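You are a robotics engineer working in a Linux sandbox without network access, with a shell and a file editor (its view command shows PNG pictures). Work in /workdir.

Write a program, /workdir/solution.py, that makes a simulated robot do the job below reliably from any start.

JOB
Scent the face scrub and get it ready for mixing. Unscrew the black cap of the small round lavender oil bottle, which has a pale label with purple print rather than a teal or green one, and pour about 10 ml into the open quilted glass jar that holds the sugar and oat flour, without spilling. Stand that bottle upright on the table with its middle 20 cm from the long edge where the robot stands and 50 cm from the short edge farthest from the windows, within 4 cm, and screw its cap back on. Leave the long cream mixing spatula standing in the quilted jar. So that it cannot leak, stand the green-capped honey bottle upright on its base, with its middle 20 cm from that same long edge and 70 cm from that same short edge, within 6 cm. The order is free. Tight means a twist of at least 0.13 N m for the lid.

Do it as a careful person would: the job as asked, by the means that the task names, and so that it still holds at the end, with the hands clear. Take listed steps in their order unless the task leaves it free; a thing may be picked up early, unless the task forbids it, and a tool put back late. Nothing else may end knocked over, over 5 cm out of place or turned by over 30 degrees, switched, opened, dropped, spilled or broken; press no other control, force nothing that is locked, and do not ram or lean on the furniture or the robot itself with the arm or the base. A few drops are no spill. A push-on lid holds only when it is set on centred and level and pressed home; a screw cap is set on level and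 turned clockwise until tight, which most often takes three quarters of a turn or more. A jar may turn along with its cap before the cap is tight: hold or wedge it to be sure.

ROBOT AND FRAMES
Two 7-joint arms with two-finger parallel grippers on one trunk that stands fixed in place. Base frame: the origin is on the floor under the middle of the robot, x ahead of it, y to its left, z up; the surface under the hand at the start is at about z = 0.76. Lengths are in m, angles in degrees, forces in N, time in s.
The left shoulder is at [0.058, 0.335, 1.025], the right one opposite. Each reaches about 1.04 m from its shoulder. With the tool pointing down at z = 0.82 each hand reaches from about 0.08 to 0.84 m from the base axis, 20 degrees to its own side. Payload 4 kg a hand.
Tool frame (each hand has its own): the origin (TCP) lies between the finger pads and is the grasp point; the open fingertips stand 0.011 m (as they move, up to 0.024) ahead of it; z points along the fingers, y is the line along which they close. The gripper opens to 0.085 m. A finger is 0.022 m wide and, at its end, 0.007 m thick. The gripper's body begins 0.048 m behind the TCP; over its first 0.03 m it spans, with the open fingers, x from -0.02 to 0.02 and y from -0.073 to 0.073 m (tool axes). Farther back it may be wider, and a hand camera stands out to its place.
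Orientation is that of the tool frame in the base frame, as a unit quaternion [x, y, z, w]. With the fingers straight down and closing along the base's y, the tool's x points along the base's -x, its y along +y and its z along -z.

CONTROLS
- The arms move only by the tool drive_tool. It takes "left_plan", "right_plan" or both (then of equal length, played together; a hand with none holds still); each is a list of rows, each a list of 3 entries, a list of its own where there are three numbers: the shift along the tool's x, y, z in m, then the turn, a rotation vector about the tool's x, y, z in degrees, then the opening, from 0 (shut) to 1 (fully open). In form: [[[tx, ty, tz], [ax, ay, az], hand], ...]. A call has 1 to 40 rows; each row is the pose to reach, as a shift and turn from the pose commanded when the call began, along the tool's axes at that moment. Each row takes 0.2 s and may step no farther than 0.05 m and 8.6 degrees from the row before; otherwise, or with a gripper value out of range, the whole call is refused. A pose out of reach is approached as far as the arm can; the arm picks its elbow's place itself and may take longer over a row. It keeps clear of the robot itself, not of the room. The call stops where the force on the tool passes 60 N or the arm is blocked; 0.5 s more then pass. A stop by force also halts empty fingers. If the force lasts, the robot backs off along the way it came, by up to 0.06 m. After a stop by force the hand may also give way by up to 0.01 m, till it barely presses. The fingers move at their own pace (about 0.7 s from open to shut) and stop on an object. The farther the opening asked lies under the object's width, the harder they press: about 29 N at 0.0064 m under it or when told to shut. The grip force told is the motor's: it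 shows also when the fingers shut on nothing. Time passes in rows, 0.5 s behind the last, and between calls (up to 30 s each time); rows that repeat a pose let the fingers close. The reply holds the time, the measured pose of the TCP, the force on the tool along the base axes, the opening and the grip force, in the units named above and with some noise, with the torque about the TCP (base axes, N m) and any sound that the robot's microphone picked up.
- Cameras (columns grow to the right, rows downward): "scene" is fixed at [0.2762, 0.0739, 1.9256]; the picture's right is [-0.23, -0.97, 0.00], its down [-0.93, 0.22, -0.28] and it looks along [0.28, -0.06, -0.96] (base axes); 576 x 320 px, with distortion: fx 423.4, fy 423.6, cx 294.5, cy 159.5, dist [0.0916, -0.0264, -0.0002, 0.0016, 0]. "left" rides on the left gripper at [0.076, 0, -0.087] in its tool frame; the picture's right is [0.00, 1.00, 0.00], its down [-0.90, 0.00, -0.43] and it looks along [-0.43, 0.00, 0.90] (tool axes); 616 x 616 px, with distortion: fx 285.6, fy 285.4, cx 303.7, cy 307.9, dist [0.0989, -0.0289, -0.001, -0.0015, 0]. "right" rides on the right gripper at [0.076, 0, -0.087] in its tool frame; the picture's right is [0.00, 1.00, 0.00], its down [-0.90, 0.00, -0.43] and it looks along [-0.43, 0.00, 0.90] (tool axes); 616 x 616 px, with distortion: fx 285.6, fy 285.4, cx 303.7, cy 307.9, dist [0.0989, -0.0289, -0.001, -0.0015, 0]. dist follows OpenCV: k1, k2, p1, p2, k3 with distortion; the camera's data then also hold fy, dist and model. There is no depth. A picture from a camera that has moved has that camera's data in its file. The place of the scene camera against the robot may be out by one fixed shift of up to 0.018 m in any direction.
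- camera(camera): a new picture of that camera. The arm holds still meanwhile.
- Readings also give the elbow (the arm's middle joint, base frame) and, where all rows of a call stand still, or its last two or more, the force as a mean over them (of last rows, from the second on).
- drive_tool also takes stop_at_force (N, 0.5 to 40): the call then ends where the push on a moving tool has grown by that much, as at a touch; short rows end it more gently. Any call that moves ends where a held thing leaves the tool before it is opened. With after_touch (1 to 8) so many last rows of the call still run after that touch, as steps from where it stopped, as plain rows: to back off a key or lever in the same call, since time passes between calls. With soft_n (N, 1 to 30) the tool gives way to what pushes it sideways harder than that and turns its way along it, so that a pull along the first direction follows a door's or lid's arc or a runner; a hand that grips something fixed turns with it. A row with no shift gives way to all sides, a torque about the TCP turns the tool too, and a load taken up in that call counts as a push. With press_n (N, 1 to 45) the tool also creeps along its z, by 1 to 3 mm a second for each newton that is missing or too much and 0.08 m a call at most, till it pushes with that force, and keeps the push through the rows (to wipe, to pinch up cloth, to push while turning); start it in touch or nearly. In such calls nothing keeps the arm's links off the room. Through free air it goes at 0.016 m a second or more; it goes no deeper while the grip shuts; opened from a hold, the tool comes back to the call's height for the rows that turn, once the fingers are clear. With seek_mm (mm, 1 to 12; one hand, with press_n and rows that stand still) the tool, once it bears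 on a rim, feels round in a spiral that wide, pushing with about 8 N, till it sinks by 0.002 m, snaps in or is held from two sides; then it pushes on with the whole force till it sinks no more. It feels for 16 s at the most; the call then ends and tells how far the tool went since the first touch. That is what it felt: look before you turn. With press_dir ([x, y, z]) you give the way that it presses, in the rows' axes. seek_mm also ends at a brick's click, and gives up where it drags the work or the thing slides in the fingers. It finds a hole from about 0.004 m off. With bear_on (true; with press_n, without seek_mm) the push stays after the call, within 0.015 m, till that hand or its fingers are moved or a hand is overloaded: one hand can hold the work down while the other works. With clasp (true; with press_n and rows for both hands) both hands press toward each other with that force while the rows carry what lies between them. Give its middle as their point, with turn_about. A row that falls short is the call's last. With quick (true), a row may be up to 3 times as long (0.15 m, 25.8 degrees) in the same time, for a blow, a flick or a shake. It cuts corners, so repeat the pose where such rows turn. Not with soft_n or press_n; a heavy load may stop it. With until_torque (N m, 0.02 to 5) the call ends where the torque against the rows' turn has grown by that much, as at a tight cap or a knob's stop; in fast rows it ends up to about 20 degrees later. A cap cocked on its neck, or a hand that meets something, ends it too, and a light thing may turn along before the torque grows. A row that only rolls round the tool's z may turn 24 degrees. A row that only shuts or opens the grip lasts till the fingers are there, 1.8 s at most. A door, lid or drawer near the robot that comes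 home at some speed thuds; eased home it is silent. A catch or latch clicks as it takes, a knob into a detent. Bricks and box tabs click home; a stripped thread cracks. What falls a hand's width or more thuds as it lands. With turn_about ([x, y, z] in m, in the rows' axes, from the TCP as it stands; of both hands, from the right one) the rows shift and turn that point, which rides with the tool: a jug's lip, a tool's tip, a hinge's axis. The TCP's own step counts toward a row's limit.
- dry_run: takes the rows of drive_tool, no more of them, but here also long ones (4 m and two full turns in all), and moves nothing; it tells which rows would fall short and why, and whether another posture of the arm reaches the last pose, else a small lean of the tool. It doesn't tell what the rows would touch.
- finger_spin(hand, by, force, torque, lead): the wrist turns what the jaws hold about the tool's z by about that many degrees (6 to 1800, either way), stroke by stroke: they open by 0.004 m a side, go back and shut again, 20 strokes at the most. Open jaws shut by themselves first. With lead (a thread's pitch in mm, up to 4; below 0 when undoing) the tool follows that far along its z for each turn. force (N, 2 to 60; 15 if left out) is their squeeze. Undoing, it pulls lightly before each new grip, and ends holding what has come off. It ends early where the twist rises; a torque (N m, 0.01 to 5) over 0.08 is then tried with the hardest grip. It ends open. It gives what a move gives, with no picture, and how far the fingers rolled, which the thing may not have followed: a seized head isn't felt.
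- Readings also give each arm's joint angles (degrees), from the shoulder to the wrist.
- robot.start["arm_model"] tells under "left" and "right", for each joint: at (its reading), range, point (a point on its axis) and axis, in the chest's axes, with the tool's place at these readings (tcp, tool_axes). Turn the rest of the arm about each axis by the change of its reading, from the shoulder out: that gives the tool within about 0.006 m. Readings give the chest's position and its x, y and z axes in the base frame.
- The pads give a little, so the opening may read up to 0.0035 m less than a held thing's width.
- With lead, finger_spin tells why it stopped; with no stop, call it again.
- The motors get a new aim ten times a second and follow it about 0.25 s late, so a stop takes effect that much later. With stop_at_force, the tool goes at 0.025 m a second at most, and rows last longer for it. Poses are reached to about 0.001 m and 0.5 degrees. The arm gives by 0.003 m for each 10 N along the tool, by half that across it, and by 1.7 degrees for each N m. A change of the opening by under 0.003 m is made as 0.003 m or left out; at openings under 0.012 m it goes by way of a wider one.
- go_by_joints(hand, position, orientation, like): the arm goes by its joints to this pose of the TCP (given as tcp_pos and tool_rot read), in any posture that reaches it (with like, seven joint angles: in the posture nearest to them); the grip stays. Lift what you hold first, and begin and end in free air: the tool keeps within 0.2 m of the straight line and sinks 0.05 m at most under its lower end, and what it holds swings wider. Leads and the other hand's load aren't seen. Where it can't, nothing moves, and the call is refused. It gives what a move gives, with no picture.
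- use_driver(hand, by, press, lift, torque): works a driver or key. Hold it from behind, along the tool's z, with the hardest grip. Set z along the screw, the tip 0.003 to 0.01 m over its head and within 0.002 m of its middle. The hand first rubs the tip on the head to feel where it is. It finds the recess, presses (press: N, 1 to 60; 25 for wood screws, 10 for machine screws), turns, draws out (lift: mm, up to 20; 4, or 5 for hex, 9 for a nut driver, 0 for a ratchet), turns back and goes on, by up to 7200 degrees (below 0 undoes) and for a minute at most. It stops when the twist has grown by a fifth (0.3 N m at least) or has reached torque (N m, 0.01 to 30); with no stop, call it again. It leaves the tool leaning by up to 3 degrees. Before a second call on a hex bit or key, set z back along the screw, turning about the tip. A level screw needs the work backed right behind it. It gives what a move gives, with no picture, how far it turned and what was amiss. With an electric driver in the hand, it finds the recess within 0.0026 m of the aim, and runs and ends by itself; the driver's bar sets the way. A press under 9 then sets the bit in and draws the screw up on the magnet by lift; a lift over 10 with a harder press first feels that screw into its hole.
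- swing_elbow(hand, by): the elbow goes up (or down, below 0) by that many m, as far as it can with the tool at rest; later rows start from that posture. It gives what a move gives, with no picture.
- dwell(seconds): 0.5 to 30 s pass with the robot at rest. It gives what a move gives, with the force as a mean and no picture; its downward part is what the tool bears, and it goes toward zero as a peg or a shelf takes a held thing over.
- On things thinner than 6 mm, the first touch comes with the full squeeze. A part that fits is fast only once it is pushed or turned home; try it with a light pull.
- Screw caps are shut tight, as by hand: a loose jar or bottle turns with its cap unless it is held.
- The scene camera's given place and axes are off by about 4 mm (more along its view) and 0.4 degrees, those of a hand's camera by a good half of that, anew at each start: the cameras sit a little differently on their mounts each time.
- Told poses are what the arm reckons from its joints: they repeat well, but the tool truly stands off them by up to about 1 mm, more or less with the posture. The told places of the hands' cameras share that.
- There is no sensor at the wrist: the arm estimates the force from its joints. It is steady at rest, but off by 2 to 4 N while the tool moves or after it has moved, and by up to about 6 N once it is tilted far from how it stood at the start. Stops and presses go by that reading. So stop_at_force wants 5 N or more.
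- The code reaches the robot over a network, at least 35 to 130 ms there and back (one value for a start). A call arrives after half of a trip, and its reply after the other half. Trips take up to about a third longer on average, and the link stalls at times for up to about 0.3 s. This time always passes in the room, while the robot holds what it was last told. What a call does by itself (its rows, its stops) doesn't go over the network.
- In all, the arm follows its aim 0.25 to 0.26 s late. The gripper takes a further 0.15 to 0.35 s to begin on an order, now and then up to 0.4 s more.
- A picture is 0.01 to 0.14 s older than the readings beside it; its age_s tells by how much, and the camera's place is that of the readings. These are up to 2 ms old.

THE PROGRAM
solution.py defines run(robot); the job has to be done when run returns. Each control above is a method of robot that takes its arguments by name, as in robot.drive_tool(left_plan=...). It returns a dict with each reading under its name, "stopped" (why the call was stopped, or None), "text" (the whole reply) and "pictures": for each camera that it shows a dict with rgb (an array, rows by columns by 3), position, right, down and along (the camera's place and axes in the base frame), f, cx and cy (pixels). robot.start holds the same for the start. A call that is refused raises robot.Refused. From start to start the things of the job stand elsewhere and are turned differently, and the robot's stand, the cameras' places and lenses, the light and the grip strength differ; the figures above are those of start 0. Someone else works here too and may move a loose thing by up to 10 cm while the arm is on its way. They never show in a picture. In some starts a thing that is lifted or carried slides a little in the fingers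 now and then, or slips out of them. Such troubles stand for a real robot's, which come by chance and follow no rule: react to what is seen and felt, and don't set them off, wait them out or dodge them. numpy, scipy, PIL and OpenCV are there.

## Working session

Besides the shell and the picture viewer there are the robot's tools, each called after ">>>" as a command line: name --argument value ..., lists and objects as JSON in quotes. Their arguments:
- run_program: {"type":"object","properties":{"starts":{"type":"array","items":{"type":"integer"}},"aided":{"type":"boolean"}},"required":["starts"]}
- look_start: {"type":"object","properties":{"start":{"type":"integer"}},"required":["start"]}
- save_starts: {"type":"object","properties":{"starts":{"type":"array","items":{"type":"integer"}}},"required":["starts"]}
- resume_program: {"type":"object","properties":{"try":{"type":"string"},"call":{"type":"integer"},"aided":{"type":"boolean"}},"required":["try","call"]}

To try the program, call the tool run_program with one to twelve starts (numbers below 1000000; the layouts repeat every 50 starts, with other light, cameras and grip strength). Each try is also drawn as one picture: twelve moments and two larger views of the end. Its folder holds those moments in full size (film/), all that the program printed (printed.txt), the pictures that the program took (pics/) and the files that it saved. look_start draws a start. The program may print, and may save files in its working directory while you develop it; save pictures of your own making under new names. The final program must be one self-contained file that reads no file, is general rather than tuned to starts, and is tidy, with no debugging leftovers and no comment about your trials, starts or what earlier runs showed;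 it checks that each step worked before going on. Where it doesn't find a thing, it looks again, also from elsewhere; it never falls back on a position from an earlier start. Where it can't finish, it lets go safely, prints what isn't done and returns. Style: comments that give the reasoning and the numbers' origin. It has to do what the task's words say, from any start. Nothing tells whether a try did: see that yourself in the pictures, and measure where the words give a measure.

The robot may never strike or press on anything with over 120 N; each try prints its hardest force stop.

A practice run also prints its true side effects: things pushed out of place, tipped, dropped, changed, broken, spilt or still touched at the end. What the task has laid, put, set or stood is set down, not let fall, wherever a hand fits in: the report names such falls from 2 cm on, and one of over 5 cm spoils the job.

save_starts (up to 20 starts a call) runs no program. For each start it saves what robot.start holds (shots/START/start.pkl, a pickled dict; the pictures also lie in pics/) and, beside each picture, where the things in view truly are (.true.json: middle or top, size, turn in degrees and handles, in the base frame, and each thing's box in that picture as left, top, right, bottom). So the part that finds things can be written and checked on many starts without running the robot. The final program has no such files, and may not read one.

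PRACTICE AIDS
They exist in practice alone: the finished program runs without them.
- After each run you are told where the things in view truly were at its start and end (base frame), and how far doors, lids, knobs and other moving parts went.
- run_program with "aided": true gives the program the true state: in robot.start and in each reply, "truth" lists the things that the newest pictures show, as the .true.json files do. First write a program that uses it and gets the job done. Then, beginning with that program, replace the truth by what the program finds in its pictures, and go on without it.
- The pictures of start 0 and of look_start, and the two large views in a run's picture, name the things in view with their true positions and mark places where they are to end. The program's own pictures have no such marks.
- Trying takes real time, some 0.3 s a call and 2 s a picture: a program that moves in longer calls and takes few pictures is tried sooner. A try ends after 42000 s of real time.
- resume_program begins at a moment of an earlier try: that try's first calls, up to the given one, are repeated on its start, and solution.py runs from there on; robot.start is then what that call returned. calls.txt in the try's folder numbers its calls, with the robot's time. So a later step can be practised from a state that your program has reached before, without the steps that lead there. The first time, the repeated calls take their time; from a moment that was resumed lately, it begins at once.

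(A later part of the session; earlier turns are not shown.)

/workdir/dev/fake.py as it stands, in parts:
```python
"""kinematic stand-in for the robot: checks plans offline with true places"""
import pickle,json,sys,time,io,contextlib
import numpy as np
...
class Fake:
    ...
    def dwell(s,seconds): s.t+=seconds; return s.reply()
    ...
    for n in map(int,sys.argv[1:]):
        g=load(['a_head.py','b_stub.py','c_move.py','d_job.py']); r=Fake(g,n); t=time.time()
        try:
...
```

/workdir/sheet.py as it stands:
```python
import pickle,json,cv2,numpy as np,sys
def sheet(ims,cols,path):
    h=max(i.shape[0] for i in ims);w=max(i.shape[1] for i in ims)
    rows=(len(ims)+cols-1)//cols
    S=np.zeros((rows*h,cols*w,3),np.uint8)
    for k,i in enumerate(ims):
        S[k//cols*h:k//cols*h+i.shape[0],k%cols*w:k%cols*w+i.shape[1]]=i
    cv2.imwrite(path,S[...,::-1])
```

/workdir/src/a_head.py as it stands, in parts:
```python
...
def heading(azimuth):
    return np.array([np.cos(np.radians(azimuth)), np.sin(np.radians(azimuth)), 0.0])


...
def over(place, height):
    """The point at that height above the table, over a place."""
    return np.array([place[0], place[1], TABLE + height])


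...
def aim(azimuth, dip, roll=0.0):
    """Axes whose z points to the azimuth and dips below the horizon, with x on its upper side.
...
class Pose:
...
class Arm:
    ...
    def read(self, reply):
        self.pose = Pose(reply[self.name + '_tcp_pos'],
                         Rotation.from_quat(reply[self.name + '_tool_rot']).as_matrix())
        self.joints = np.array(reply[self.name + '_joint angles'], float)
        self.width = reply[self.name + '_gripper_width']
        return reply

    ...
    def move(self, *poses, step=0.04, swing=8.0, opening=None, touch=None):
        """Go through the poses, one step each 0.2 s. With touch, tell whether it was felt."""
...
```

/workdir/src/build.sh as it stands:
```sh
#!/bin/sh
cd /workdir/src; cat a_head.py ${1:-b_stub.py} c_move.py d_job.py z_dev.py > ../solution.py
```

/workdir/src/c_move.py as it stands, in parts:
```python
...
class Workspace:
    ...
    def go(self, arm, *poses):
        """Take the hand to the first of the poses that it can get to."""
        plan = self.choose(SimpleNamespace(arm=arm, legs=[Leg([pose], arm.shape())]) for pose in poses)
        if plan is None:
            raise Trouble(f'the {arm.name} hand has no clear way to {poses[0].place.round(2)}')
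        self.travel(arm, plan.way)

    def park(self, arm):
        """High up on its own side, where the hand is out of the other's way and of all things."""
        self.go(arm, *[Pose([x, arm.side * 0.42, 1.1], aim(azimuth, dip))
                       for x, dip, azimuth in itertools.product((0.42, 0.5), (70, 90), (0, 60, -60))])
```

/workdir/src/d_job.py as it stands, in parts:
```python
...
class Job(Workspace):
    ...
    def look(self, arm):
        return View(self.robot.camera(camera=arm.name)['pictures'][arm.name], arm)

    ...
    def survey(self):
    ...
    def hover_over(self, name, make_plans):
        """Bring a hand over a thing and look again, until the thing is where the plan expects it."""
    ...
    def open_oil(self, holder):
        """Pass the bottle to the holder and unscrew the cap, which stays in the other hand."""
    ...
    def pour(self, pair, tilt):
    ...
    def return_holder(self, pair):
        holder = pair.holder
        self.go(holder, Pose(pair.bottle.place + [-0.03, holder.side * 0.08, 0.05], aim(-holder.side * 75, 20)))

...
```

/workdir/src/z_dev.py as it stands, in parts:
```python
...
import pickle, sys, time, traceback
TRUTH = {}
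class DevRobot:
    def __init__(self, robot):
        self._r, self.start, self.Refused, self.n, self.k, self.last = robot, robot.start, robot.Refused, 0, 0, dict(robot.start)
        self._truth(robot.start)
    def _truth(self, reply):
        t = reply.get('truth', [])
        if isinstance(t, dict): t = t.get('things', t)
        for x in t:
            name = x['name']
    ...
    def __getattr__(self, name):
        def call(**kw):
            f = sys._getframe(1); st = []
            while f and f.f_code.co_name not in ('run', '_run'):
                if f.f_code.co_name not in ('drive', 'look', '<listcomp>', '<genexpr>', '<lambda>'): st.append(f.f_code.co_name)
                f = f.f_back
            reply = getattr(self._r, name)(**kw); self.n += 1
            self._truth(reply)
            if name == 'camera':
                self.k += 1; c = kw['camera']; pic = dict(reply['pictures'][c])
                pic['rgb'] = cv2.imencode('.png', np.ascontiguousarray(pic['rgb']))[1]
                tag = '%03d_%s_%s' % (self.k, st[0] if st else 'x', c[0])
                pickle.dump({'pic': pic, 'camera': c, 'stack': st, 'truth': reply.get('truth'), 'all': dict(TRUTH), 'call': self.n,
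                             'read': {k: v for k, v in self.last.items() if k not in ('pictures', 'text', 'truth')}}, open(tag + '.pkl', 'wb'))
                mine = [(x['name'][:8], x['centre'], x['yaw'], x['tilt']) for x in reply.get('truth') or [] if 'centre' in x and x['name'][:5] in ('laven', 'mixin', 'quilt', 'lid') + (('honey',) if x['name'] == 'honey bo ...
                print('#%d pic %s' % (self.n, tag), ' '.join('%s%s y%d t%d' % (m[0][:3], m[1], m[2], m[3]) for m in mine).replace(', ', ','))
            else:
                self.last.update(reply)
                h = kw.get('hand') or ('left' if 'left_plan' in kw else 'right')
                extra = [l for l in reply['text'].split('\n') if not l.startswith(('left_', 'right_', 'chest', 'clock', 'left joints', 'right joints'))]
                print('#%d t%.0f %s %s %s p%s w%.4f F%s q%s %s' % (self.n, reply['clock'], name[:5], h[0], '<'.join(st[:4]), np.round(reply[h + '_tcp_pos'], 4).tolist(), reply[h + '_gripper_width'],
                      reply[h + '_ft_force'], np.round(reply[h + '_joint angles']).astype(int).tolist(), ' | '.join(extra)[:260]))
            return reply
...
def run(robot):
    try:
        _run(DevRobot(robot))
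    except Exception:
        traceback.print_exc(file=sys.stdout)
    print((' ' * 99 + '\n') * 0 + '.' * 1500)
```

>>> run_program --starts '[4,5,6,7,8,9]' --aided true

```text
start 4: the program ran to its end; ended at 24 s after 12 calls; force stops 0; side effects: none; picture: runs/019_start4/film.png
truly, at the start (base frame, m): lavender oil bottle middle [0.735, 0.315, 0.8], turned -80.0 degrees; quilted glass jar middle [0.895, -0.016, 0.811], turned 180.0 degrees; mixing spatula middle [0.53, -0.178, 0.762], turned 110.0 degrees; honey bottle middle [0.716, 0.041, 0.788], turned -66.0 degrees; vanilla cap middle [0.66, 0.245, 0.858], turned -78.0 degrees
truly, at the end (base frame, m): lavender oil bottle middle [0.735, 0.315, 0.8], turned -80.0 degrees; quilted glass jar middle [0.895, -0.016, 0.811], turned 180.0 degrees; white table top [0.7, 0.0, 0.76], turned -90.0 degrees; mixing spatula middle [0.53, -0.178, 0.762], turned 110.0 degrees; honey bottle middle [0.716, 0.041, 0.788], turned -66.0 degrees; vanilla cap middle [0.66, 0.245, 0.858], turned -78.0 degrees; vanilla extract bottle middle [0.66, 0.245, 0.811], turned -78.0 degrees; lid middle [0.7, 0.385, 0.834], turned -105.0 degrees; lid middle [0.735, 0.315, 0.834], turned -80.0 degrees; tea tree oil bottle middle [0.7, 0.385, 0.8], turned -105.0 degrees; gift jar lid middle [0.655, 0.5, 0.811], turned -90.0 degrees; large measuring spoon middle [0.715, -0.142, 0.769], turned 20.0 degrees; small gift jar middle [0.655, 0.5, 0.788], turned -90.0 degrees; metal screw band middle [0.685, 0.148, 0.768], turned -60.0 degrees; flat metal lid middle [0.685, 0.148, 0.761], turned -76.0 degrees; lid middle [0.615, 0.625, 0.834], turned -70.0 degrees
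 qui[0.895,-0.016,0.811] y180 t0 mix[0.53,-0.178,0.762] y110 t0 hon[0.716,0.041,0.788] y-66 t90
#11 t24 drive l move<travel<go<outlook p[0.4602, 0.3004, 1.0606] w0.0852 F[0.1, 0.6, 1.5] q[-13, -12, -17, 129, 0, 20, -6] 
#12 pic 004_outlook_l lav[0.735,0.315,0.8] y-80 t0 qui[0.895,-0.016,0.811] y180 t0 mix[0.53,-0.178,0.762] y110 t0 hon[0.716,0.041,0.788] y-66 t90
Traceback (most recent call last):
  File "solution.py", line 1043, in run
    _run(DevRobot(robot))
    ~~~~^^^^^^^^^^^^^^^^^
  File "solution.py", line 987, in run
    job.go(job.left, Pose(over(oil - heading(az) * 0.20, 0.15), aim(az, 22)), Pose(over(oil - heading(az) * 0.18, 0.17), aim(az, 35)))
    ~~~~~~^^^^^^^^^^^^^^^^^^^^^^^^^^^^^^^^^^^^^^^^^^^^^^^^^^^^^^^^^^^^^^^^^^^^^^^^^^^^^^^^^^^^^^^^^^^^^^^^^^^^^^^^^^^^^^^^^^^^^^^^^^^^
  File "solution.py", line 474, in go
    raise Trouble(f'the {arm.name} hand has no clear way to {poses[0].place.round(2)}')
<run_path>.Trouble: the left hand has no clear way to [0.53 0.32 0.91]
.........................................................................................................................................................................................................................................................................................................................................................................................................................................................................................................................................................................................................................................................................................................................................................................................................................................................................................................................................................................................................................................................................................................................................................................................................................................................................................................................................................................................................................................................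...................................................................................................

start 5: the program ran to its end; ended at 269 s after 118 calls; force stops 0; side effects: none; picture: runs/019_start5/film.png
truly, at the start (base frame, m): lavender oil bottle middle [0.785, 0.365, 0.8], turned -80.0 degrees; quilted glass jar middle [0.944, -0.022, 0.811], turned 40.0 degrees; mixing spatula middle [0.638, -0.091, 0.762], turned -103.0 degrees; honey bottle middle [0.766, 0.091, 0.788], turned -66.0 degrees
truly, at the end (base frame, m): lavender oil bottle middle [0.551, 0.251, 0.8], turned -96.0 degrees; quilted glass jar middle [0.944, -0.022, 0.811], turned 40.0 degrees; white table top [0.75, 0.05, 0.76], turned -90.0 degrees; mixing spatula middle [0.576, -0.154, 0.762], turned -103.0 degrees; honey bottle middle [0.766, 0.091, 0.788], turned -66.0 degrees; large measuring spoon middle [0.765, -0.092, 0.769], turned 20.0 degrees; honey cap middle [0.843, 0.125, 0.788], turned -66.0 degrees; metal screw band middle [0.735, 0.198, 0.768], turned -60.0 degrees; flat metal lid middle [0.735, 0.198, 0.761], turned -76.0 degrees; honey flip lid middle [0.855, 0.13, 0.789], turned to 0.0 degrees (shut 0.0, open 165.0); lid middle [0.551, 0.251, 0.835], turned 172.0 degrees; medium measuring spoon middle [0.759, -0.3, 0.766], turned 7.0 degrees; vanilla cap middle [0.71, 0.295, 0.858], turned -78.0 degrees; vanilla extract bottle middle [0.71, 0.295, 0.811], turned -78.0 degrees; small measuring spoon middle [0.741, -0.349, 0.765], turned -2.0 degrees; ramekin middle [0.965, -0.28, 0.783], turned -90.0 degrees
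truly, parts that move: kitchen scale tare button slides from 0 (shut) to 2 (open) mm: -0 at the start, -0 to -0 on the way, -0 at the end; honey flip lid turns from 0 (shut) to 165 (open) degrees: 0 at the start, 0 to 0 on the way, 0 at the end

#116 t266 drive r grip<take<do_spatula p[0.6487, -0.044, 0.786] w0.0000 F[-0.9, -2.9, -1.0] q[26, 67, -8, 42, 13, 77, 44] 
#117 t268 drive r grip<take<do_spatula p[0.6487, -0.044, 0.7859] w0.0341 F[-0.9, -3.0, -1.0] q[26, 67, -8, 42, 13, 77, 44] 
#118 t269 drive r move<take<do_spatula p[0.6506, -0.0328, 0.8599] w0.0341 F[0.9, -0.2, -2.3] q[28, 64, -8, 33, 12, 88, 45] 
Traceback (most recent call last):
  File "solution.py", line 1043, in run
    _run(DevRobot(robot))
    ~~~~^^^^^^^^^^^^^^^^^
  File "solution.py", line 992, in run
    job.do_spatula()
    ~~~~~~~~~~~~~~^^
  File "solution.py", line 901, in do_spatula
    self.take('spatula', plan, 0.006, 0.02)
    ~~~~~~~~~^^^^^^^^^^^^^^^^^^^^^^^^^^^^^^
  File "solution.py", line 617, in take
    raise Trouble(f'the hand met something on its way down to the {name}' if blocked
<run_path>.Trouble: the fingers shut to 0.000 m, which is not the spatula
.........................................................................................................................................................................................................................................................................................................................................................................................................................................................................................................................................................................................................................................................................................................................................................................................................................................................................................................................................................................................................................................................................................................................................................................................................................................................................................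...................................................................................................................................................................................................................................................................

start 6: the program ran to its end; ended at 22 s after 10 calls; force stops 0; side effects: none; picture: runs/019_start6/film.png
truly, at the start (base frame, m): lavender oil bottle middle [0.735, 0.315, 0.8], turned -80.0 degrees; quilted glass jar middle [0.858, -0.116, 0.811], turned -134.0 degrees; mixing spatula middle [0.581, -0.247, 0.762], turned 107.0 degrees; honey bottle middle [0.716, 0.041, 0.788], turned -66.0 degrees; lid middle [0.615, 0.625, 0.834], turned -70.0 degrees
truly, at the end (base frame, m): lavender oil bottle middle [0.735, 0.315, 0.8], turned -80.0 degrees; quilted glass jar middle [0.858, -0.116, 0.811], turned -134.0 degrees; white table top [0.7, 0.0, 0.76], turned -90.0 degrees; mixing spatula middle [0.581, -0.247, 0.762], turned 107.0 degrees; honey bottle middle [0.716, 0.041, 0.788], turned -66.0 degrees; vanilla cap middle [0.66, 0.245, 0.858], turned -78.0 degrees; vanilla extract bottle middle [0.66, 0.245, 0.811], turned -78.0 degrees; lid middle [0.7, 0.385, 0.834], turned -105.0 degrees; lid middle [0.735, 0.315, 0.834], turned -80.0 degrees; tea tree oil bottle middle [0.7, 0.385, 0.8], turned -105.0 degrees; gift jar lid middle [0.655, 0.5, 0.811], turned -90.0 degrees; large measuring spoon middle [0.715, -0.142, 0.769], turned 20.0 degrees; small gift jar middle [0.655, 0.5, 0.788], turned -90.0 degrees; metal screw band middle [0.685, 0.148, 0.768], turned -60.0 degrees; flat metal lid middle [0.685, 0.148, 0.761], turned -76.0 degrees; medium measuring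 spoon middle [0.709, -0.35, 0.766], turned 7.0 degrees
.858,-0.116,0.811] y-134 t0 mix[0.581,-0.247,0.762] y107 t0 hon[0.716,0.041,0.788] y-66 t90
#9 t22 drive l move<travel<go<outlook p[0.4602, 0.2994, 1.0593] w0.0852 F[-1.1, -0.7, -0.2] q[-12, -11, -16, 128, 2, 21, -7] 
#10 pic 004_outlook_l lav[0.735,0.315,0.8] y-80 t0 qui[0.858,-0.116,0.811] y-134 t0 mix[0.581,-0.247,0.762] y107 t0 hon[0.716,0.041,0.788] y-66 t90
Traceback (most recent call last):
  File "solution.py", line 1043, in run
    _run(DevRobot(robot))
    ~~~~^^^^^^^^^^^^^^^^^
  File "solution.py", line 987, in run
    job.go(job.left, Pose(over(oil - heading(az) * 0.20, 0.15), aim(az, 22)), Pose(over(oil - heading(az) * 0.18, 0.17), aim(az, 35)))
    ~~~~~~^^^^^^^^^^^^^^^^^^^^^^^^^^^^^^^^^^^^^^^^^^^^^^^^^^^^^^^^^^^^^^^^^^^^^^^^^^^^^^^^^^^^^^^^^^^^^^^^^^^^^^^^^^^^^^^^^^^^^^^^^^^^
  File "solution.py", line 474, in go
    raise Trouble(f'the {arm.name} hand has no clear way to {poses[0].place.round(2)}')
<run_path>.Trouble: the left hand has no clear way to [0.53 0.32 0.91]
.................................................................................................................................................................................................................................................................................................................................................................................................................................................................................................................................................................................................................................................................................................................................................................................................................................................................................................................................................................................................................................................................................................................................................................................................................................................................................................................................................................................................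...........................................................................................................................................................

start 7: the program ran to its end; ended at 17 s after 8 calls; force stops 0; side effects: none; picture: runs/019_start7/film.png
truly, at the start (base frame, m): lavender oil bottle middle [0.685, 0.265, 0.8], turned -80.0 degrees; quilted glass jar middle [0.834, -0.019, 0.811], turned 37.0 degrees; white table top [0.65, -0.05, 0.76], turned -90.0 degrees; mixing spatula middle [0.508, -0.346, 0.762], turned -127.0 degrees; honey bottle middle [0.666, -0.009, 0.788], turned -66.0 degrees; vanilla cap middle [0.61, 0.195, 0.858], turned -78.0 degrees; vanilla extract bottle middle [0.61, 0.195, 0.811], turned -78.0 degrees; lid middle [0.65, 0.335, 0.834], turned -105.0 degrees; lid middle [0.685, 0.265, 0.834], turned -80.0 degrees; tea tree oil bottle middle [0.65, 0.335, 0.8], turned -105.0 degrees; gift jar lid middle [0.605, 0.45, 0.811], turned -90.0 degrees; metal screw band middle [0.635, 0.098, 0.768], turned -60.0 degrees; flat metal lid middle [0.635, 0.098, 0.761], turned -76.0 degrees
truly, at the end (base frame, m): lavender oil bottle middle [0.685, 0.265, 0.8], turned -80.0 degrees; quilted glass jar middle [0.834, -0.019, 0.811], turned 37.0 degrees; white table top [0.65, -0.05, 0.76], turned -90.0 degrees; mixing spatula middle [0.508, -0.346, 0.762], turned -127.0 degrees; honey bottle middle [0.666, -0.009, 0.788], turned -66.0 degrees; vanilla cap middle [0.61, 0.195, 0.858], turned -78.0 degrees; lid middle [0.65, 0.335, 0.834], turned -105.0 degrees; vanilla extract bottle middle [0.61, 0.195, 0.811], turned -78.0 degrees; lid middle [0.685, 0.265, 0.834], turned -80.0 degrees; gift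 jar lid middle [0.605, 0.45, 0.811], turned -90.0 degrees; tea tree oil bottle middle [0.65, 0.335, 0.8], turned -105.0 degrees; small gift jar middle [0.605, 0.45, 0.788], turned -90.0 degrees; large measuring spoon middle [0.665, -0.192, 0.769], turned 20.0 degrees; lid middle [0.565, 0.575, 0.834], turned -70.0 degrees; metal screw band middle [0.635, 0.098, 0.768], turned -60.0 degrees; eucalyptus oil bottle middle [0.565, 0.575, 0.8], turned -70.0 degrees
truly, parts that move: honey flip lid turns from 0 (shut) to 165 (open) degrees: 0 at the start, 0 to 0 on the way, 0 at the end
.834,-0.019,0.811] y37 t0 mix[0.508,-0.346,0.762] y-127 t0 hon[0.666,-0.009,0.788] y-66 t90
#7 t17 drive l move<travel<go<outlook p[0.4593, 0.2998, 1.0598] w0.0851 F[-2.8, 0.0, -1.2] q[-45, -15, -40, 128, -29, 23, 25] 
#8 pic 004_outlook_l lav[0.685,0.265,0.8] y-80 t0 qui[0.834,-0.019,0.811] y37 t0 mix[0.508,-0.346,0.762] y-127 t0 hon[0.666,-0.009,0.788] y-66 t90
Traceback (most recent call last):
  File "solution.py", line 1043, in run
    _run(DevRobot(robot))
    ~~~~^^^^^^^^^^^^^^^^^
  File "solution.py", line 987, in run
    job.go(job.left, Pose(over(oil - heading(az) * 0.20, 0.15), aim(az, 22)), Pose(over(oil - heading(az) * 0.18, 0.17), aim(az, 35)))
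    ~~~~~~^^^^^^^^^^^^^^^^^^^^^^^^^^^^^^^^^^^^^^^^^^^^^^^^^^^^^^^^^^^^^^^^^^^^^^^^^^^^^^^^^^^^^^^^^^^^^^^^^^^^^^^^^^^^^^^^^^^^^^^^^^^^
  File "solution.py", line 474, in go
    raise Trouble(f'the {arm.name} hand has no clear way to {poses[0].place.round(2)}')
<run_path>.Trouble: the left hand has no clear way to [0.49 0.26 0.91]
............................................................................................................................................................................................................................................................................................................................................................................................................................................................................................................................................................................................................................................................................................................................................................................................................................................................................................................................................................................................................................................................................................................................................................................................................................................................................................................................................................................................................................................................................................................................................................

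start 8: the program ran to its end; ended at 397 s after 183 calls; force stops 0; side effects: none; picture: runs/019_start8/film.png
truly, at the start (base frame, m): lavender oil bottle middle [0.785, 0.365, 0.8], turned -80.0 degrees; quilted glass jar middle [0.982, 0.108, 0.811], turned -16.0 degrees; mixing spatula middle [0.539, -0.36, 0.762], turned -39.0 degrees; honey bottle middle [0.766, 0.091, 0.788], turned -66.0 degrees
truly, at the end (base frame, m): lavender oil bottle middle [0.55, 0.25, 0.8], turned -97.0 degrees; quilted glass jar middle [0.982, 0.108, 0.811], turned -16.0 degrees; white table top [0.75, 0.05, 0.76], turned -90.0 degrees; mixing spatula middle [0.982, 0.109, 0.855], turned -16.0 degrees; honey bottle middle [0.551, 0.051, 0.849], turned 4.0 degrees; honey flip lid middle [0.551, 0.05, 0.947], turned to -0.0 degrees (shut 0.0, open 165.0); honey cap middle [0.551, 0.051, 0.934], turned 4.0 degrees; lid middle [0.55, 0.25, 0.835], turned 171.0 degrees; vanilla cap middle [0.71, 0.295, 0.858], turned -78.0 degrees; vanilla extract bottle middle [0.71, 0.295, 0.811], turned -78.0 degrees; lid middle [0.75, 0.435, 0.834], turned -105.0 degrees; large measuring spoon middle [0.765, -0.092, 0.769], turned 20.0 degrees; metal screw band middle [0.735, 0.198, 0.768], turned -60.0 degrees; tea tree oil bottle middle [0.75, 0.435, 0.8], turned -105.0 degrees; flat metal lid middle [0.735, 0.198, 0.761], turned -76.0 degrees; gift jar lid middle [0.705, 0.55, 0.811], turned -90.0 degrees
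truly, parts that move: kitchen scale tare button slides from 0 (shut) to 2 (open) mm: -0 at the start, -0 to -0 on the way, -0 at the end; honey flip lid turns from 0 (shut) to 165 (open) degrees: 0 at the start, 0 to 0 on the way, -0 at the end
, 0.2, 0.0] q[-94, -32, -58, 105, -39, 77, 41] 
#177 pic 060_outlook_r lav[0.55,0.25,0.8] y-97 t0 qui[0.982,0.108,0.811] y-16 t0 mix[0.982,0.109,0.855] y-16 t92 hon[0.551,0.051,0.849] y4 t0
#178 t392 drive r move<travel<go<outlook p[0.5199, -0.14, 1.0799] w0.0848 F[0.3, -1.4, -1.2] q[-84, -55, -63, 115, -74, 55, 38] 
#179 pic 061_outlook_r lav[0.55,0.25,0.8] y-97 t0 qui[0.982,0.108,0.811] y-16 t0 mix[0.982,0.109,0.855] y-16 t92 hon[0.551,0.051,0.849] y4 t0
#180 t394 drive l move<travel<go<outlook p[0.3999, 0.4499, 1.1006] w0.0853 F[0.3, -1.2, -0.3] q[-23, 10, -6, 85, 3, 89, 17] 
#181 pic 062_outlook_l lav[0.55,0.25,0.8] y-97 t0 qui[0.982,0.108,0.811] y-16 t0 mix[0.982,0.109,0.855] y-16 t92 hon[0.551,0.051,0.849] y4 t0
#182 t396 drive l move<travel<go<outlook p[0.4606, 0.3004, 1.0608] w0.0853 F[-1.7, 1.8, -2.0] q[-18, -12, -20, 128, -4, 21, -1] 
#183 pic 063_outlook_l lav[0.55,0.25,0.8] y-97 t0 qui[0.982,0.108,0.811] y-16 t0 mix[0.982,0.109,0.855] y-16 t92 hon[0.551,0.051,0.849] y4 t0
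............................................................................................................................................................................................................................................................................................................................................................................................................................................................................................................................................................................................................................................................................................................................................................................................................................................................................................................................................................................................................................................................................................................................................................................................................................................................................................................................................................................................................................................................................................................................................................

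start 9: the program ran to its end; ended at 17 s after 8 calls; force stops 0; side effects: none; picture: runs/019_start9/film.png
truly, at the start (base frame, m): lavender oil bottle middle [0.735, 0.315, 0.8], turned -80.0 degrees; quilted glass jar middle [0.519, -0.153, 0.811], turned -110.0 degrees; white table top [0.7, 0.0, 0.76], turned -90.0 degrees; mixing spatula middle [0.548, -0.311, 0.762], turned -70.0 degrees; honey bottle middle [0.716, 0.041, 0.788], turned -66.0 degrees; vanilla cap middle [0.66, 0.245, 0.858], turned -78.0 degrees; vanilla extract bottle middle [0.66, 0.245, 0.811], turned -78.0 degrees
truly, at the end (base frame, m): lavender oil bottle middle [0.735, 0.315, 0.8], turned -80.0 degrees; quilted glass jar middle [0.519, -0.153, 0.811], turned -110.0 degrees; white table top [0.7, 0.0, 0.76], turned -90.0 degrees; mixing spatula middle [0.548, -0.311, 0.762], turned -70.0 degrees; honey bottle middle [0.716, 0.041, 0.788], turned -66.0 degrees; vanilla cap middle [0.66, 0.245, 0.858], turned -78.0 degrees; vanilla extract bottle middle [0.66, 0.245, 0.811], turned -78.0 degrees; lid middle [0.7, 0.385, 0.834], turned -105.0 degrees; lid middle [0.735, 0.315, 0.834], turned -80.0 degrees; tea tree oil bottle middle [0.7, 0.385, 0.8], turned -105.0 degrees; gift jar lid middle [0.655, 0.5, 0.811], turned -90.0 degrees; large measuring spoon middle [0.715, -0.142, 0.769], turned 20.0 degrees; small gift jar middle [0.655, 0.5, 0.788], turned -90.0 degrees; metal screw band middle [0.685, 0.148, 0.768], turned -60.0 degrees; flat metal lid middle [0.685, 0.148, 0.761], turned -76.0 degrees; lid middle [0.615, 0.625, 0.834], turned -70.0 degrees
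ui[0.519,-0.153,0.811] y-110 t0 mix[0.548,-0.311,0.762] y-70 t0 hon[0.716,0.041,0.788] y-66 t90
#7 t17 drive l move<travel<go<outlook p[0.4605, 0.3, 1.0592] w0.0853 F[-1.0, -0.4, -1.1] q[-15, -11, -19, 129, 0, 20, -5] 
#8 pic 004_outlook_l lav[0.735,0.315,0.8] y-80 t0 qui[0.519,-0.153,0.811] y-110 t0 mix[0.548,-0.311,0.762] y-70 t0 hon[0.716,0.041,0.788] y-66 t90
Traceback (most recent call last):
  File "solution.py", line 1043, in run
    _run(DevRobot(robot))
    ~~~~^^^^^^^^^^^^^^^^^
  File "solution.py", line 987, in run
    job.go(job.left, Pose(over(oil - heading(az) * 0.20, 0.15), aim(az, 22)), Pose(over(oil - heading(az) * 0.18, 0.17), aim(az, 35)))
    ~~~~~~^^^^^^^^^^^^^^^^^^^^^^^^^^^^^^^^^^^^^^^^^^^^^^^^^^^^^^^^^^^^^^^^^^^^^^^^^^^^^^^^^^^^^^^^^^^^^^^^^^^^^^^^^^^^^^^^^^^^^^^^^^^^
  File "solution.py", line 474, in go
    raise Trouble(f'the {arm.name} hand has no clear way to {poses[0].place.round(2)}')
<run_path>.Trouble: the left hand has no clear way to [0.53 0.32 0.91]
.........................................................................................................................................................................................................................................................................................................................................................................................................................................................................................................................................................................................................................................................................................................................................................................................................................................................................................................................................................................................................................................................................................................................................................................................................................................................................................................................................................................................................................................................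...................................................................................................
```

```bash
cd /workdir; tail -n 32 runs/019_start5/printed.txt | head -14 | cut -c1-250; grep ' pic ' runs/019_start8/printed.txt | cut -c1-200 | sed -E 's/ qui[^ ]* y[^ ]* t0//' | awk 'NR>6 && NR<60' | sed -E 's/ mix\[0.539,-0.36,0.762\] y-39 t0//; s/ hon\[0.766,0.091,0.788\] y-66 t90//; s/ lav\[0.55,0.25,0.8\] y-97 t0//'; ls -la --time-style=full-iso runs/019_start*/printed.txt runs/019_start*/001*; ls -la --time-style=full-iso runs/018_start*/printed.txt runs/018_start*/001*
```

```text
#102 t231 drive l grip<set_down<stand_oil<close_oil p[0.5505, 0.2506, 0.8582] w0.0468 F[-1.0, 0.7, 1.4] q[14, 36, 7, 92, -5, 52, 15] 
#103 t233 drive l move<set_down<stand_oil<close_oil p[0.5504, 0.2505, 0.9226] w0.0468 F[-1.2, 0.6, -0.8] q[13, 32, 7, 87, -4, 62, 15] 
#104 pic 036_close_oil_l lav[0.551,0.251,0.8] y-96 t0 qui[0.944,-0.022,0.811] y40 t0 mix[0.638,-0.091,0.762] y-103 t0 hon[0.766,0.091,0.788] y-66 t90
#105 t236 drive l move<travel<go<park p[0.4206, 0.42, 1.1006] w0.0468 F[0.4, 0.4, 1.8] q[-1, -6, 17, 105, -5, 62, 19] 
#106 t240 drive r move<travel<go<park p[0.4196, -0.4202, 1.0995] w0.0696 F[0.7, 0.1, -1.0] q[-64, -6, -38, 104, 166, -63, -151] 
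#107 t242 drive r move<travel<hover_over<do_spatula p[0.4195, -0.4201, 1.0995] w0.0336 F[0.4, 0.5, -1.1] q[-64, -6, -38, 104, 166, -63, -151] 
#108 t255 go_by r go_by_joints<travel<hover_over<do_spatula p[0.5977, -0.0608, 1.0394] w0.0336 F[-0.3, 1.0, -1.1] q[27, 50, -8, 32, 12, 105, 46] 
#109 t257 drive r move<travel<hover_over<do_spatula p[0.6521, -0.033, 0.8608] w0.0336 F[0.2, -0.4, -0.9] q[27, 65, -8, 33, 12, 89, 45] 
#110 pic 037_hover_over_r lav[0.551,0.251,0.8] y-96 t0 qui[0.944,-0.022,0.811] y40 t0 mix[0.638,-0.091,0.762] y-103 t0 hon[0.766,0.091,0.788] y-66 t90
#111 t258 drive r move<hover_over<do_spatula p[0.6515, -0.0344, 0.8593] w0.0336 F[1.2, 0.5, -1.1] q[27, 64, -7, 34, 13, 87, 45] 
#112 t261 drive r move<take<do_spatula p[0.6485, -0.044, 0.7927] w0.0336 F[-1.3, 1.1, -1.3] q[26, 66, -7, 43, 13, 77, 44] 
#113 t264 drive r move<take<do_spatula p[0.6493, -0.0436, 0.7846] w0.0336 F[0.2, -2.7, -1.5] q[26, 67, -7, 42, 13, 78, 44] stopped in row 9 (right hand): the force on the tool changed by as much as was asked; the commanded pose now lies on the row's 
#114 t265 drive r move<take<do_spatula p[0.6488, -0.0438, 0.7866] w0.0336 F[1.1, -2.6, -1.8] q[26, 67, -7, 42, 13, 78, 44] 
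#115 pic 038_take_r lav[0.551,0.251,0.8] y-96 t0 qui[0.944,-0.022,0.811] y40 t0 mix[0.576,-0.154,0.762] y-103 t0 hon[0.766,0.091,0.788] y-66 t90
#24 pic 007_hover_over_l lav[0.785,0.365,0.8] y-80 t0
#27 pic 008_take_l lav[0.785,0.365,0.8] y-80 t0
#30 pic 009_carry_l lav[0.784,0.365,0.932] y-80 t1 lid[0.784,0.366,0.967] y-80 t1
#32 pic 010_carry_l lav[0.52,0.081,0.931] y-103 t0 lid[0.52,0.081,0.965] y-103 t0
#34 pic 011_carry_l lav[0.519,0.079,0.926] y-102 t1 lid[0.52,0.08,0.96] y-102 t1
#36 pic 012_open_oil_r lav[0.52,0.08,0.926] y-102 t1 lid[0.52,0.08,0.96] y-102 t1
#41 pic 013_open_oil_r lav[0.521,0.079,0.925] y-102 t1 lid[0.521,0.079,0.96] y-102 t1
#42 pic 014_open_oil_l lav[0.521,0.079,0.925] y-102 t1 lid[0.521,0.079,0.96] y-102 t1
#45 pic 015_open_oil_r lav[0.521,0.08,0.925] y-102 t1 lid[0.521,0.08,0.96] y-102 t1
#48 pic 016_open_oil_r lav[0.521,0.079,0.926] y-97 t1 lid[0.521,0.079,1.009] y-89 t1
#49 pic 017_open_oil_l lav[0.521,0.079,0.926] y-97 t1 lid[0.52,0.079,1.009] y-89 t1
#54 pic 018_inspect_oil_r lav[0.492,0.015,0.933] y-81 t31 lid[0.52,0.359,1.06] y81 t1
#57 pic 019_inspect_oil_r lav[0.494,0.013,0.936] y-91 t21 lid[0.52,0.359,1.06] y81 t1
#59 pic 020_pour_r lav[0.882,0.12,0.956] y-141 t13 lid[0.52,0.359,1.06] y81 t0
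#61 pic 021_pour_r lav[0.96,0.137,0.935] y-144 t44 lid[0.52,0.359,1.06] y81 t0
#63 pic 022_pour_r lav[0.959,0.137,0.898] y-144 t44 lid[0.52,0.359,1.06] y81 t0
#66 pic 023_pour_r lav[0.962,0.146,0.883] y-152 t83 lid[0.52,0.359,1.06] y81 t0
#68 pic 024_pour_r lav[0.884,0.118,0.957] y-141 t13 lid[0.52,0.359,1.06] y81 t0
#72 pic 025_inspect_oil_r lav[0.492,0.017,0.933] y-80 t31 lid[0.52,0.359,1.06] y81 t0
#75 pic 026_inspect_oil_r lav[0.494,0.012,0.936] y-91 t21 lid[0.52,0.359,1.06] y81 t0
#79 pic 027_close_oil_r lav[0.521,0.08,0.925] y-97 t1 lid[0.521,0.079,1.015] y81 t1
#80 pic 028_close_oil_l lav[0.521,0.08,0.925] y-97 t1 lid[0.521,0.079,1.015] y81 t1
#82 pic 029_close_oil_r lav[0.521,0.08,0.925] y-97 t1 lid[0.521,0.078,0.979] y81 t1
#84 pic 030_close_oil_r lav[0.521,0.08,0.924] y-97 t2 lid[0.522,0.081,0.961] y81 t2
#86 pic 031_close_oil_r lav[0.521,0.08,0.923] y-97 t2 lid[0.522,0.08,0.958] y171 t2
#93 pic 032_close_oil_r lav[0.521,0.08,0.923] y-97 t2 lid[0.522,0.081,0.957] y171 t2
#96 pic 033_carry_l lav[0.521,0.08,0.929] y-97 t1 lid[0.521,0.081,0.964] y171 t1
#98 pic 034_carry_l lav[0.55,0.25,0.929] y-97 t1 lid[0.55,0.251,0.964] y171 t1
#100 pic 035_carry_l lav[0.55,0.25,0.817] y-97 t1 lid[0.55,0.251,0.852] y171 t1
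#104 pic 036_close_oil_l
#110 pic 037_hover_over_r
#115 pic 038_take_r
#118 pic 039_carry_r mix[0.54,-0.36,0.89] y-39 t0
#120 pic 040_carry_r mix[0.502,-0.272,0.933] y-97 t1
#122 pic 041_carry_r mix[0.469,-0.14,0.976] y-155 t1
#124 pic 042_carry_r mix[0.644,-0.055,0.981] y58 t91
#126 pic 043_carry_r mix[0.985,0.108,0.971] y57 t91
#131 pic 044_do_spatula_r mix[0.984,0.108,0.855] y-4 t91
#135 pic 045_hover_over_l mix[0.983,0.109,0.855] y-4 t91
#138 pic 046_take_l mix[0.983,0.108,0.855] y0 t92
#141 pic 047_carry_l mix[0.983,0.109,0.855] y-9 t91 hon[0.766,0.091,0.819] y-66 t90
#143 pic 048_carry_l mix[0.983,0.109,0.855] y-8 t91 hon[0.767,0.092,0.819] y-66 t90
#145 pic 049_carry_l mix[0.983,0.109,0.855] y-8 t91 hon[0.551,0.051,0.819] y-175 t91
#149 pic 050_shift_honey_l mix[0.982,0.109,0.855] y-11 t92 hon[0.55,0.049,0.788] y-175 t90
#153 pic 051_hover_over_r mix[0.982,0.109,0.855] y-16 t92 hon[0.55,0.049,0.788] y-175 t90
#156 pic 052_take_r mix[0.982,0.109,0.855] y-16 t92 hon[0.55,0.049,0.788] y-175 t90
#159 pic 053_carry_r mix[0.982,0.109,0.855] y-16 t92 hon[0.55,0.049,0.817] y-175 t90
#161 pic 054_carry_r mix[0.982,0.109,0.855] y-16 t92 hon[0.552,0.049,0.818] y-175 t90
#163 pic 055_carry_r mix[0.982,0.109,0.855] y-16 t92 hon[0.55,0.05,0.818] y3 t90
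#165 pic 056_carry_r mix[0.982,0.109,0.855] y-16 t92 hon[0.551,0.05,0.849] y3 t60
#167 pic 057_carry_r mix[0.982,0.109,0.855] y-16 t92 hon[0.551,0.051,0.871] y3 t30
#169 pic 058_carry_r mix[0.982,0.109,0.855] y-16 t92 hon[0.552,0.051,0.869] y4 t0
#173 pic 059_shift_honey_r mix[0.982,0.109,0.855] y-16 t92 hon[0.551,0.051,0.849] y4 t0
-rw-r--r-- 1 agent agent 512168 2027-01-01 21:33:06.856889190 +0000 runs/019_start4/001_outlook_r.pkl
-rw-r--r-- 1 agent agent   3705 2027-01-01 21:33:18.023043543 +0000 runs/019_start4/printed.txt
-rw-r--r-- 1 agent agent 448229 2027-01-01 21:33:04.011194254 +0000 runs/019_start5/001_outlook_r.pkl
-rw-r--r-- 1 agent agent  19471 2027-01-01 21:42:40.188800868 +0000 runs/019_start5/printed.txt
-rw-r--r-- 1 agent agent 445332 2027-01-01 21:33:04.325005379 +0000 runs/019_start6/001_outlook_r.pkl
-rw-r--r-- 1 agent agent   3459 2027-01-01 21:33:16.835043493 +0000 runs/019_start6/printed.txt
-rw-r--r-- 1 agent agent 488355 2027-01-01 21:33:19.463653657 +0000 runs/019_start7/001_outlook_r.pkl
-rw-r--r-- 1 agent agent   3210 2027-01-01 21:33:28.631043990 +0000 runs/019_start7/printed.txt
-rw-r--r-- 1 agent agent 526101 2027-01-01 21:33:07.099448063 +0000 runs/019_start8/001_outlook_r.pkl
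-rw-r--r-- 1 agent agent  28100 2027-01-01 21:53:35.871432799 +0000 runs/019_start8/printed.txt
-rw-r--r-- 1 agent agent 559229 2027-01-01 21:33:04.020208961 +0000 runs/019_start9/001_outlook_r.pkl
-rw-r--r-- 1 agent agent   3211 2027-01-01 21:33:13.715331985 +0000 runs/019_start9/printed.txt
-rw-r--r-- 1 agent agent 438914 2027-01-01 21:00:06.614541301 +0000 runs/018_start1/001_outlook_r.pkl
-rw-r--r-- 1 agent agent  29529 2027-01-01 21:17:28.456352744 +0000 runs/018_start1/printed.txt
-rw-r--r-- 1 agent agent 501973 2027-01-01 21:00:06.744158444 +0000 runs/018_start3/001_outlook_r.pkl
-rw-r--r-- 1 agent agent  29874 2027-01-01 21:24:16.726334891 +0000 runs/018_start3/printed.txt
```

```bash
cd /workdir; cat > pk.py <<'E'
import sys,cv2,numpy as np,pickle
from sheet import sheet
def load(f):
    d=pickle.load(open(f,'rb')); p=d['pic']; p['rgb']=cv2.imdecode(p['rgb'],cv2.IMREAD_COLOR); return d
if __name__=='__main__':
    out,cols=sys.argv[1],int(sys.argv[2]); x0,y0,x1,y1=map(int,sys.argv[3].split(',')); z=float(sys.argv[4]); ims=[]
    for f in sys.argv[5:]:
        im=load(f)['pic']['rgb']
        im=cv2.resize(np.ascontiguousarray(im[y0:y1,x0:x1]),None,fx=z,fy=z,interpolation=cv2.INTER_CUBIC if z>1 else cv2.INTER_AREA); cv2.putText(im,f[5:].replace('start','')[:18],(4,14),0,0.45,(255,0,0),1); ims.append(im)
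    sheet(ims,cols,out)
E
python pk.py v/a.png 4 205,150,405,450 1.8 $(for r in 018_start1 018_start3 019_start5 019_start8; do ls runs/$r/*inspect*.pkl | sed -n 2p; done) $(for r in 018_start1 018_start3 019_start5 019_start8; do ls runs/$r/*inspect*.pkl | sed -n 4p; done)
```

```text
(no output)
```

View /workdir/v/a.png

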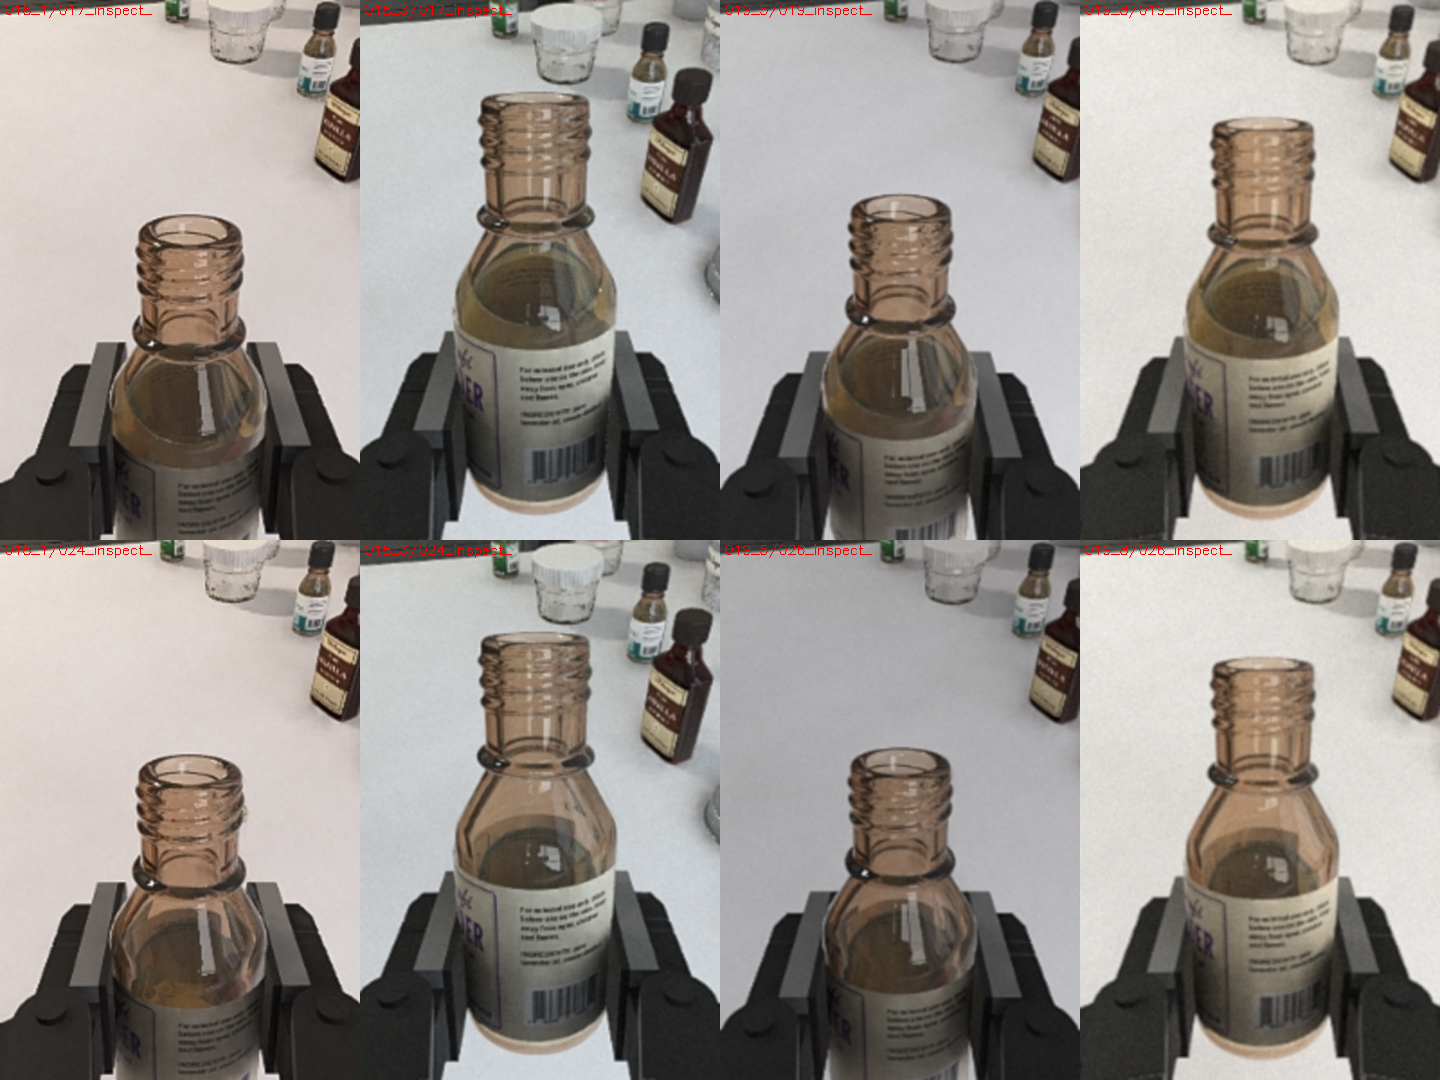

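```bash
cd /workdir; python pk.py v/a.png 3 0,0,616,616 0.85 runs/019_start5/00[1-6]*.pkl
```

```text
(no output)
```

View /workdir/v/a.png

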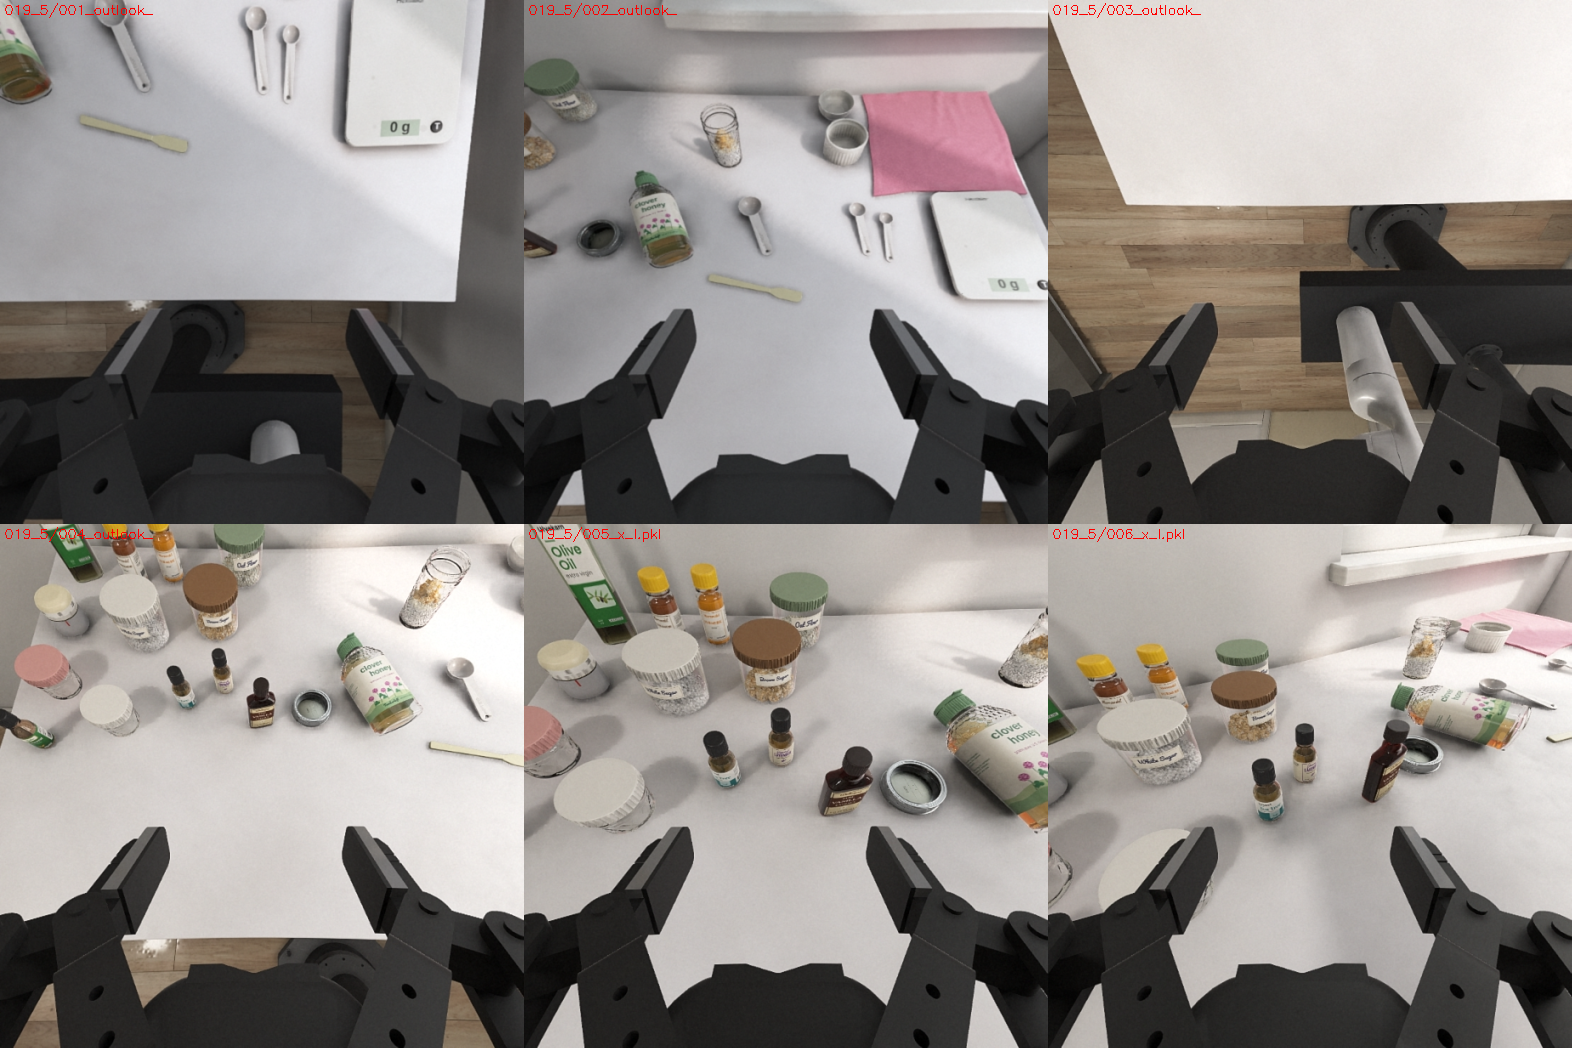

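```bash
cd /workdir/src; python - <<'E'
s=open('z_dev.py').read()
s=s.replace("""    print((' ' * 99 + '\\n') * 0 + '.' * 1500)""","")
s=s.replace("TRUTH = {}\n","TRUTH = {}\nLOG = open('log.txt', 'w', buffering=1)\n")
s=s.replace("print('#%d pic %s' % (self.n, tag), ","log('#%d pic %s' % (self.n, tag), ").replace("print('#%d t%.0f","log('#%d t%.0f")
s=s.replace("class DevRobot:","def log(*a): _print(*a, file=LOG)\n_print = print\ndef print(*a, **k):\n    log(*a); _print(*a, **k)\nclass DevRobot:")
s=s.replace("        traceback.print_exc(file=sys.stdout)","        e = sys.exc_info()[1]; print(repr(e), '<'.join(f.name + ':' + str(f.lineno) for f in traceback.extract_tb(e.__traceback__)[::-1]))")
open('z_dev.py','w').write(s)
E
cat > y_collect.py <<'E'


def run(robot):
    job = Job(robot)
    job.survey()
    oil = job.known['oil'].place
    job.go(job.left, *[Pose(over(oil - heading(0) * d, 0.16), aim(0, dip)) for d, dip in ((0.19, 45), (0.17, 50), (0.15, 55), (0.13, 60))])
    job.look(job.left)
    for name, plans in (('spatula', job.spatula_plans), ('honey', job.honey_plans)):
        for arm in (job.left, job.right):
            job.park(arm)
        try:
            job.hover_over(name, plans)
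        except Trouble as trouble:
            print(trouble)
    for arm in (job.left, job.right):
        job.park(arm)
    pair = job.open_oil(job.right)
    def inspect():
        holder = pair.holder
        for dz, azimuth, dip, roll in ((0.03, 75, 20, 0), (0.03, 75, 20, 40), (0.0, 70, 0, 0), (0.03, 70, 8, 0)):
            holder.move(Pose(pair.bottle.place + [-0.03, holder.side * 0.08, dz + 0.016], aim(-holder.side * azimuth, dip, roll)), swing=6)
            robot.dwell(seconds=1.0)
            job.look(holder)
    inspect()
    job.pour(pair, 83)
    job.return_holder(pair)
    inspect()
E
cat a_head.py b_stub.py c_move.py d_job.py y_collect.py z_dev.py > ../solution.py; cd ..; sed -i "s/load(\['a_head.py','b_stub.py','c_move.py','d_job.py'\])/load(['a_head.py','b_stub.py','c_move.py','d_job.py']+os.environ.get('X','').split())/; s/^import pickle,json,sys/import os,pickle,json,sys/" dev/fake.py; X=y_collect.py python dev/fake.py $(seq 0 39) | cut -c1-150 | awk '{printf "%s %s %s %s %s %s| ", $1,$6,$7,$8,$9,$10}'
```

```text
0 ok    | 1 ok    | 2 ok    | 3 ok    | 4 ok    | 5 ok    | 6 ok    | 7 ok    | 8 ok    | 9 ok    | 10 ok    | 11 ok    | 12 ok    | 13 ok    | 14 ok    | 15 ok    | 16 ok    | 17 ok    | 18 ok    | 19 ok    | 20 ok    | 21 ok    | 22 ok    | 23 ok    | 24 ok    | 25 ok    | 26 ok    | 27 ok    | 28 ok    | 29 ok    | 30 ok    | 31 ok    | 32 ok    | 33 ok    | 34 ok    | 35 ok    | 36 ok no hand can take| 37 ok    | 38 ok    | 39 ok    | 
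```

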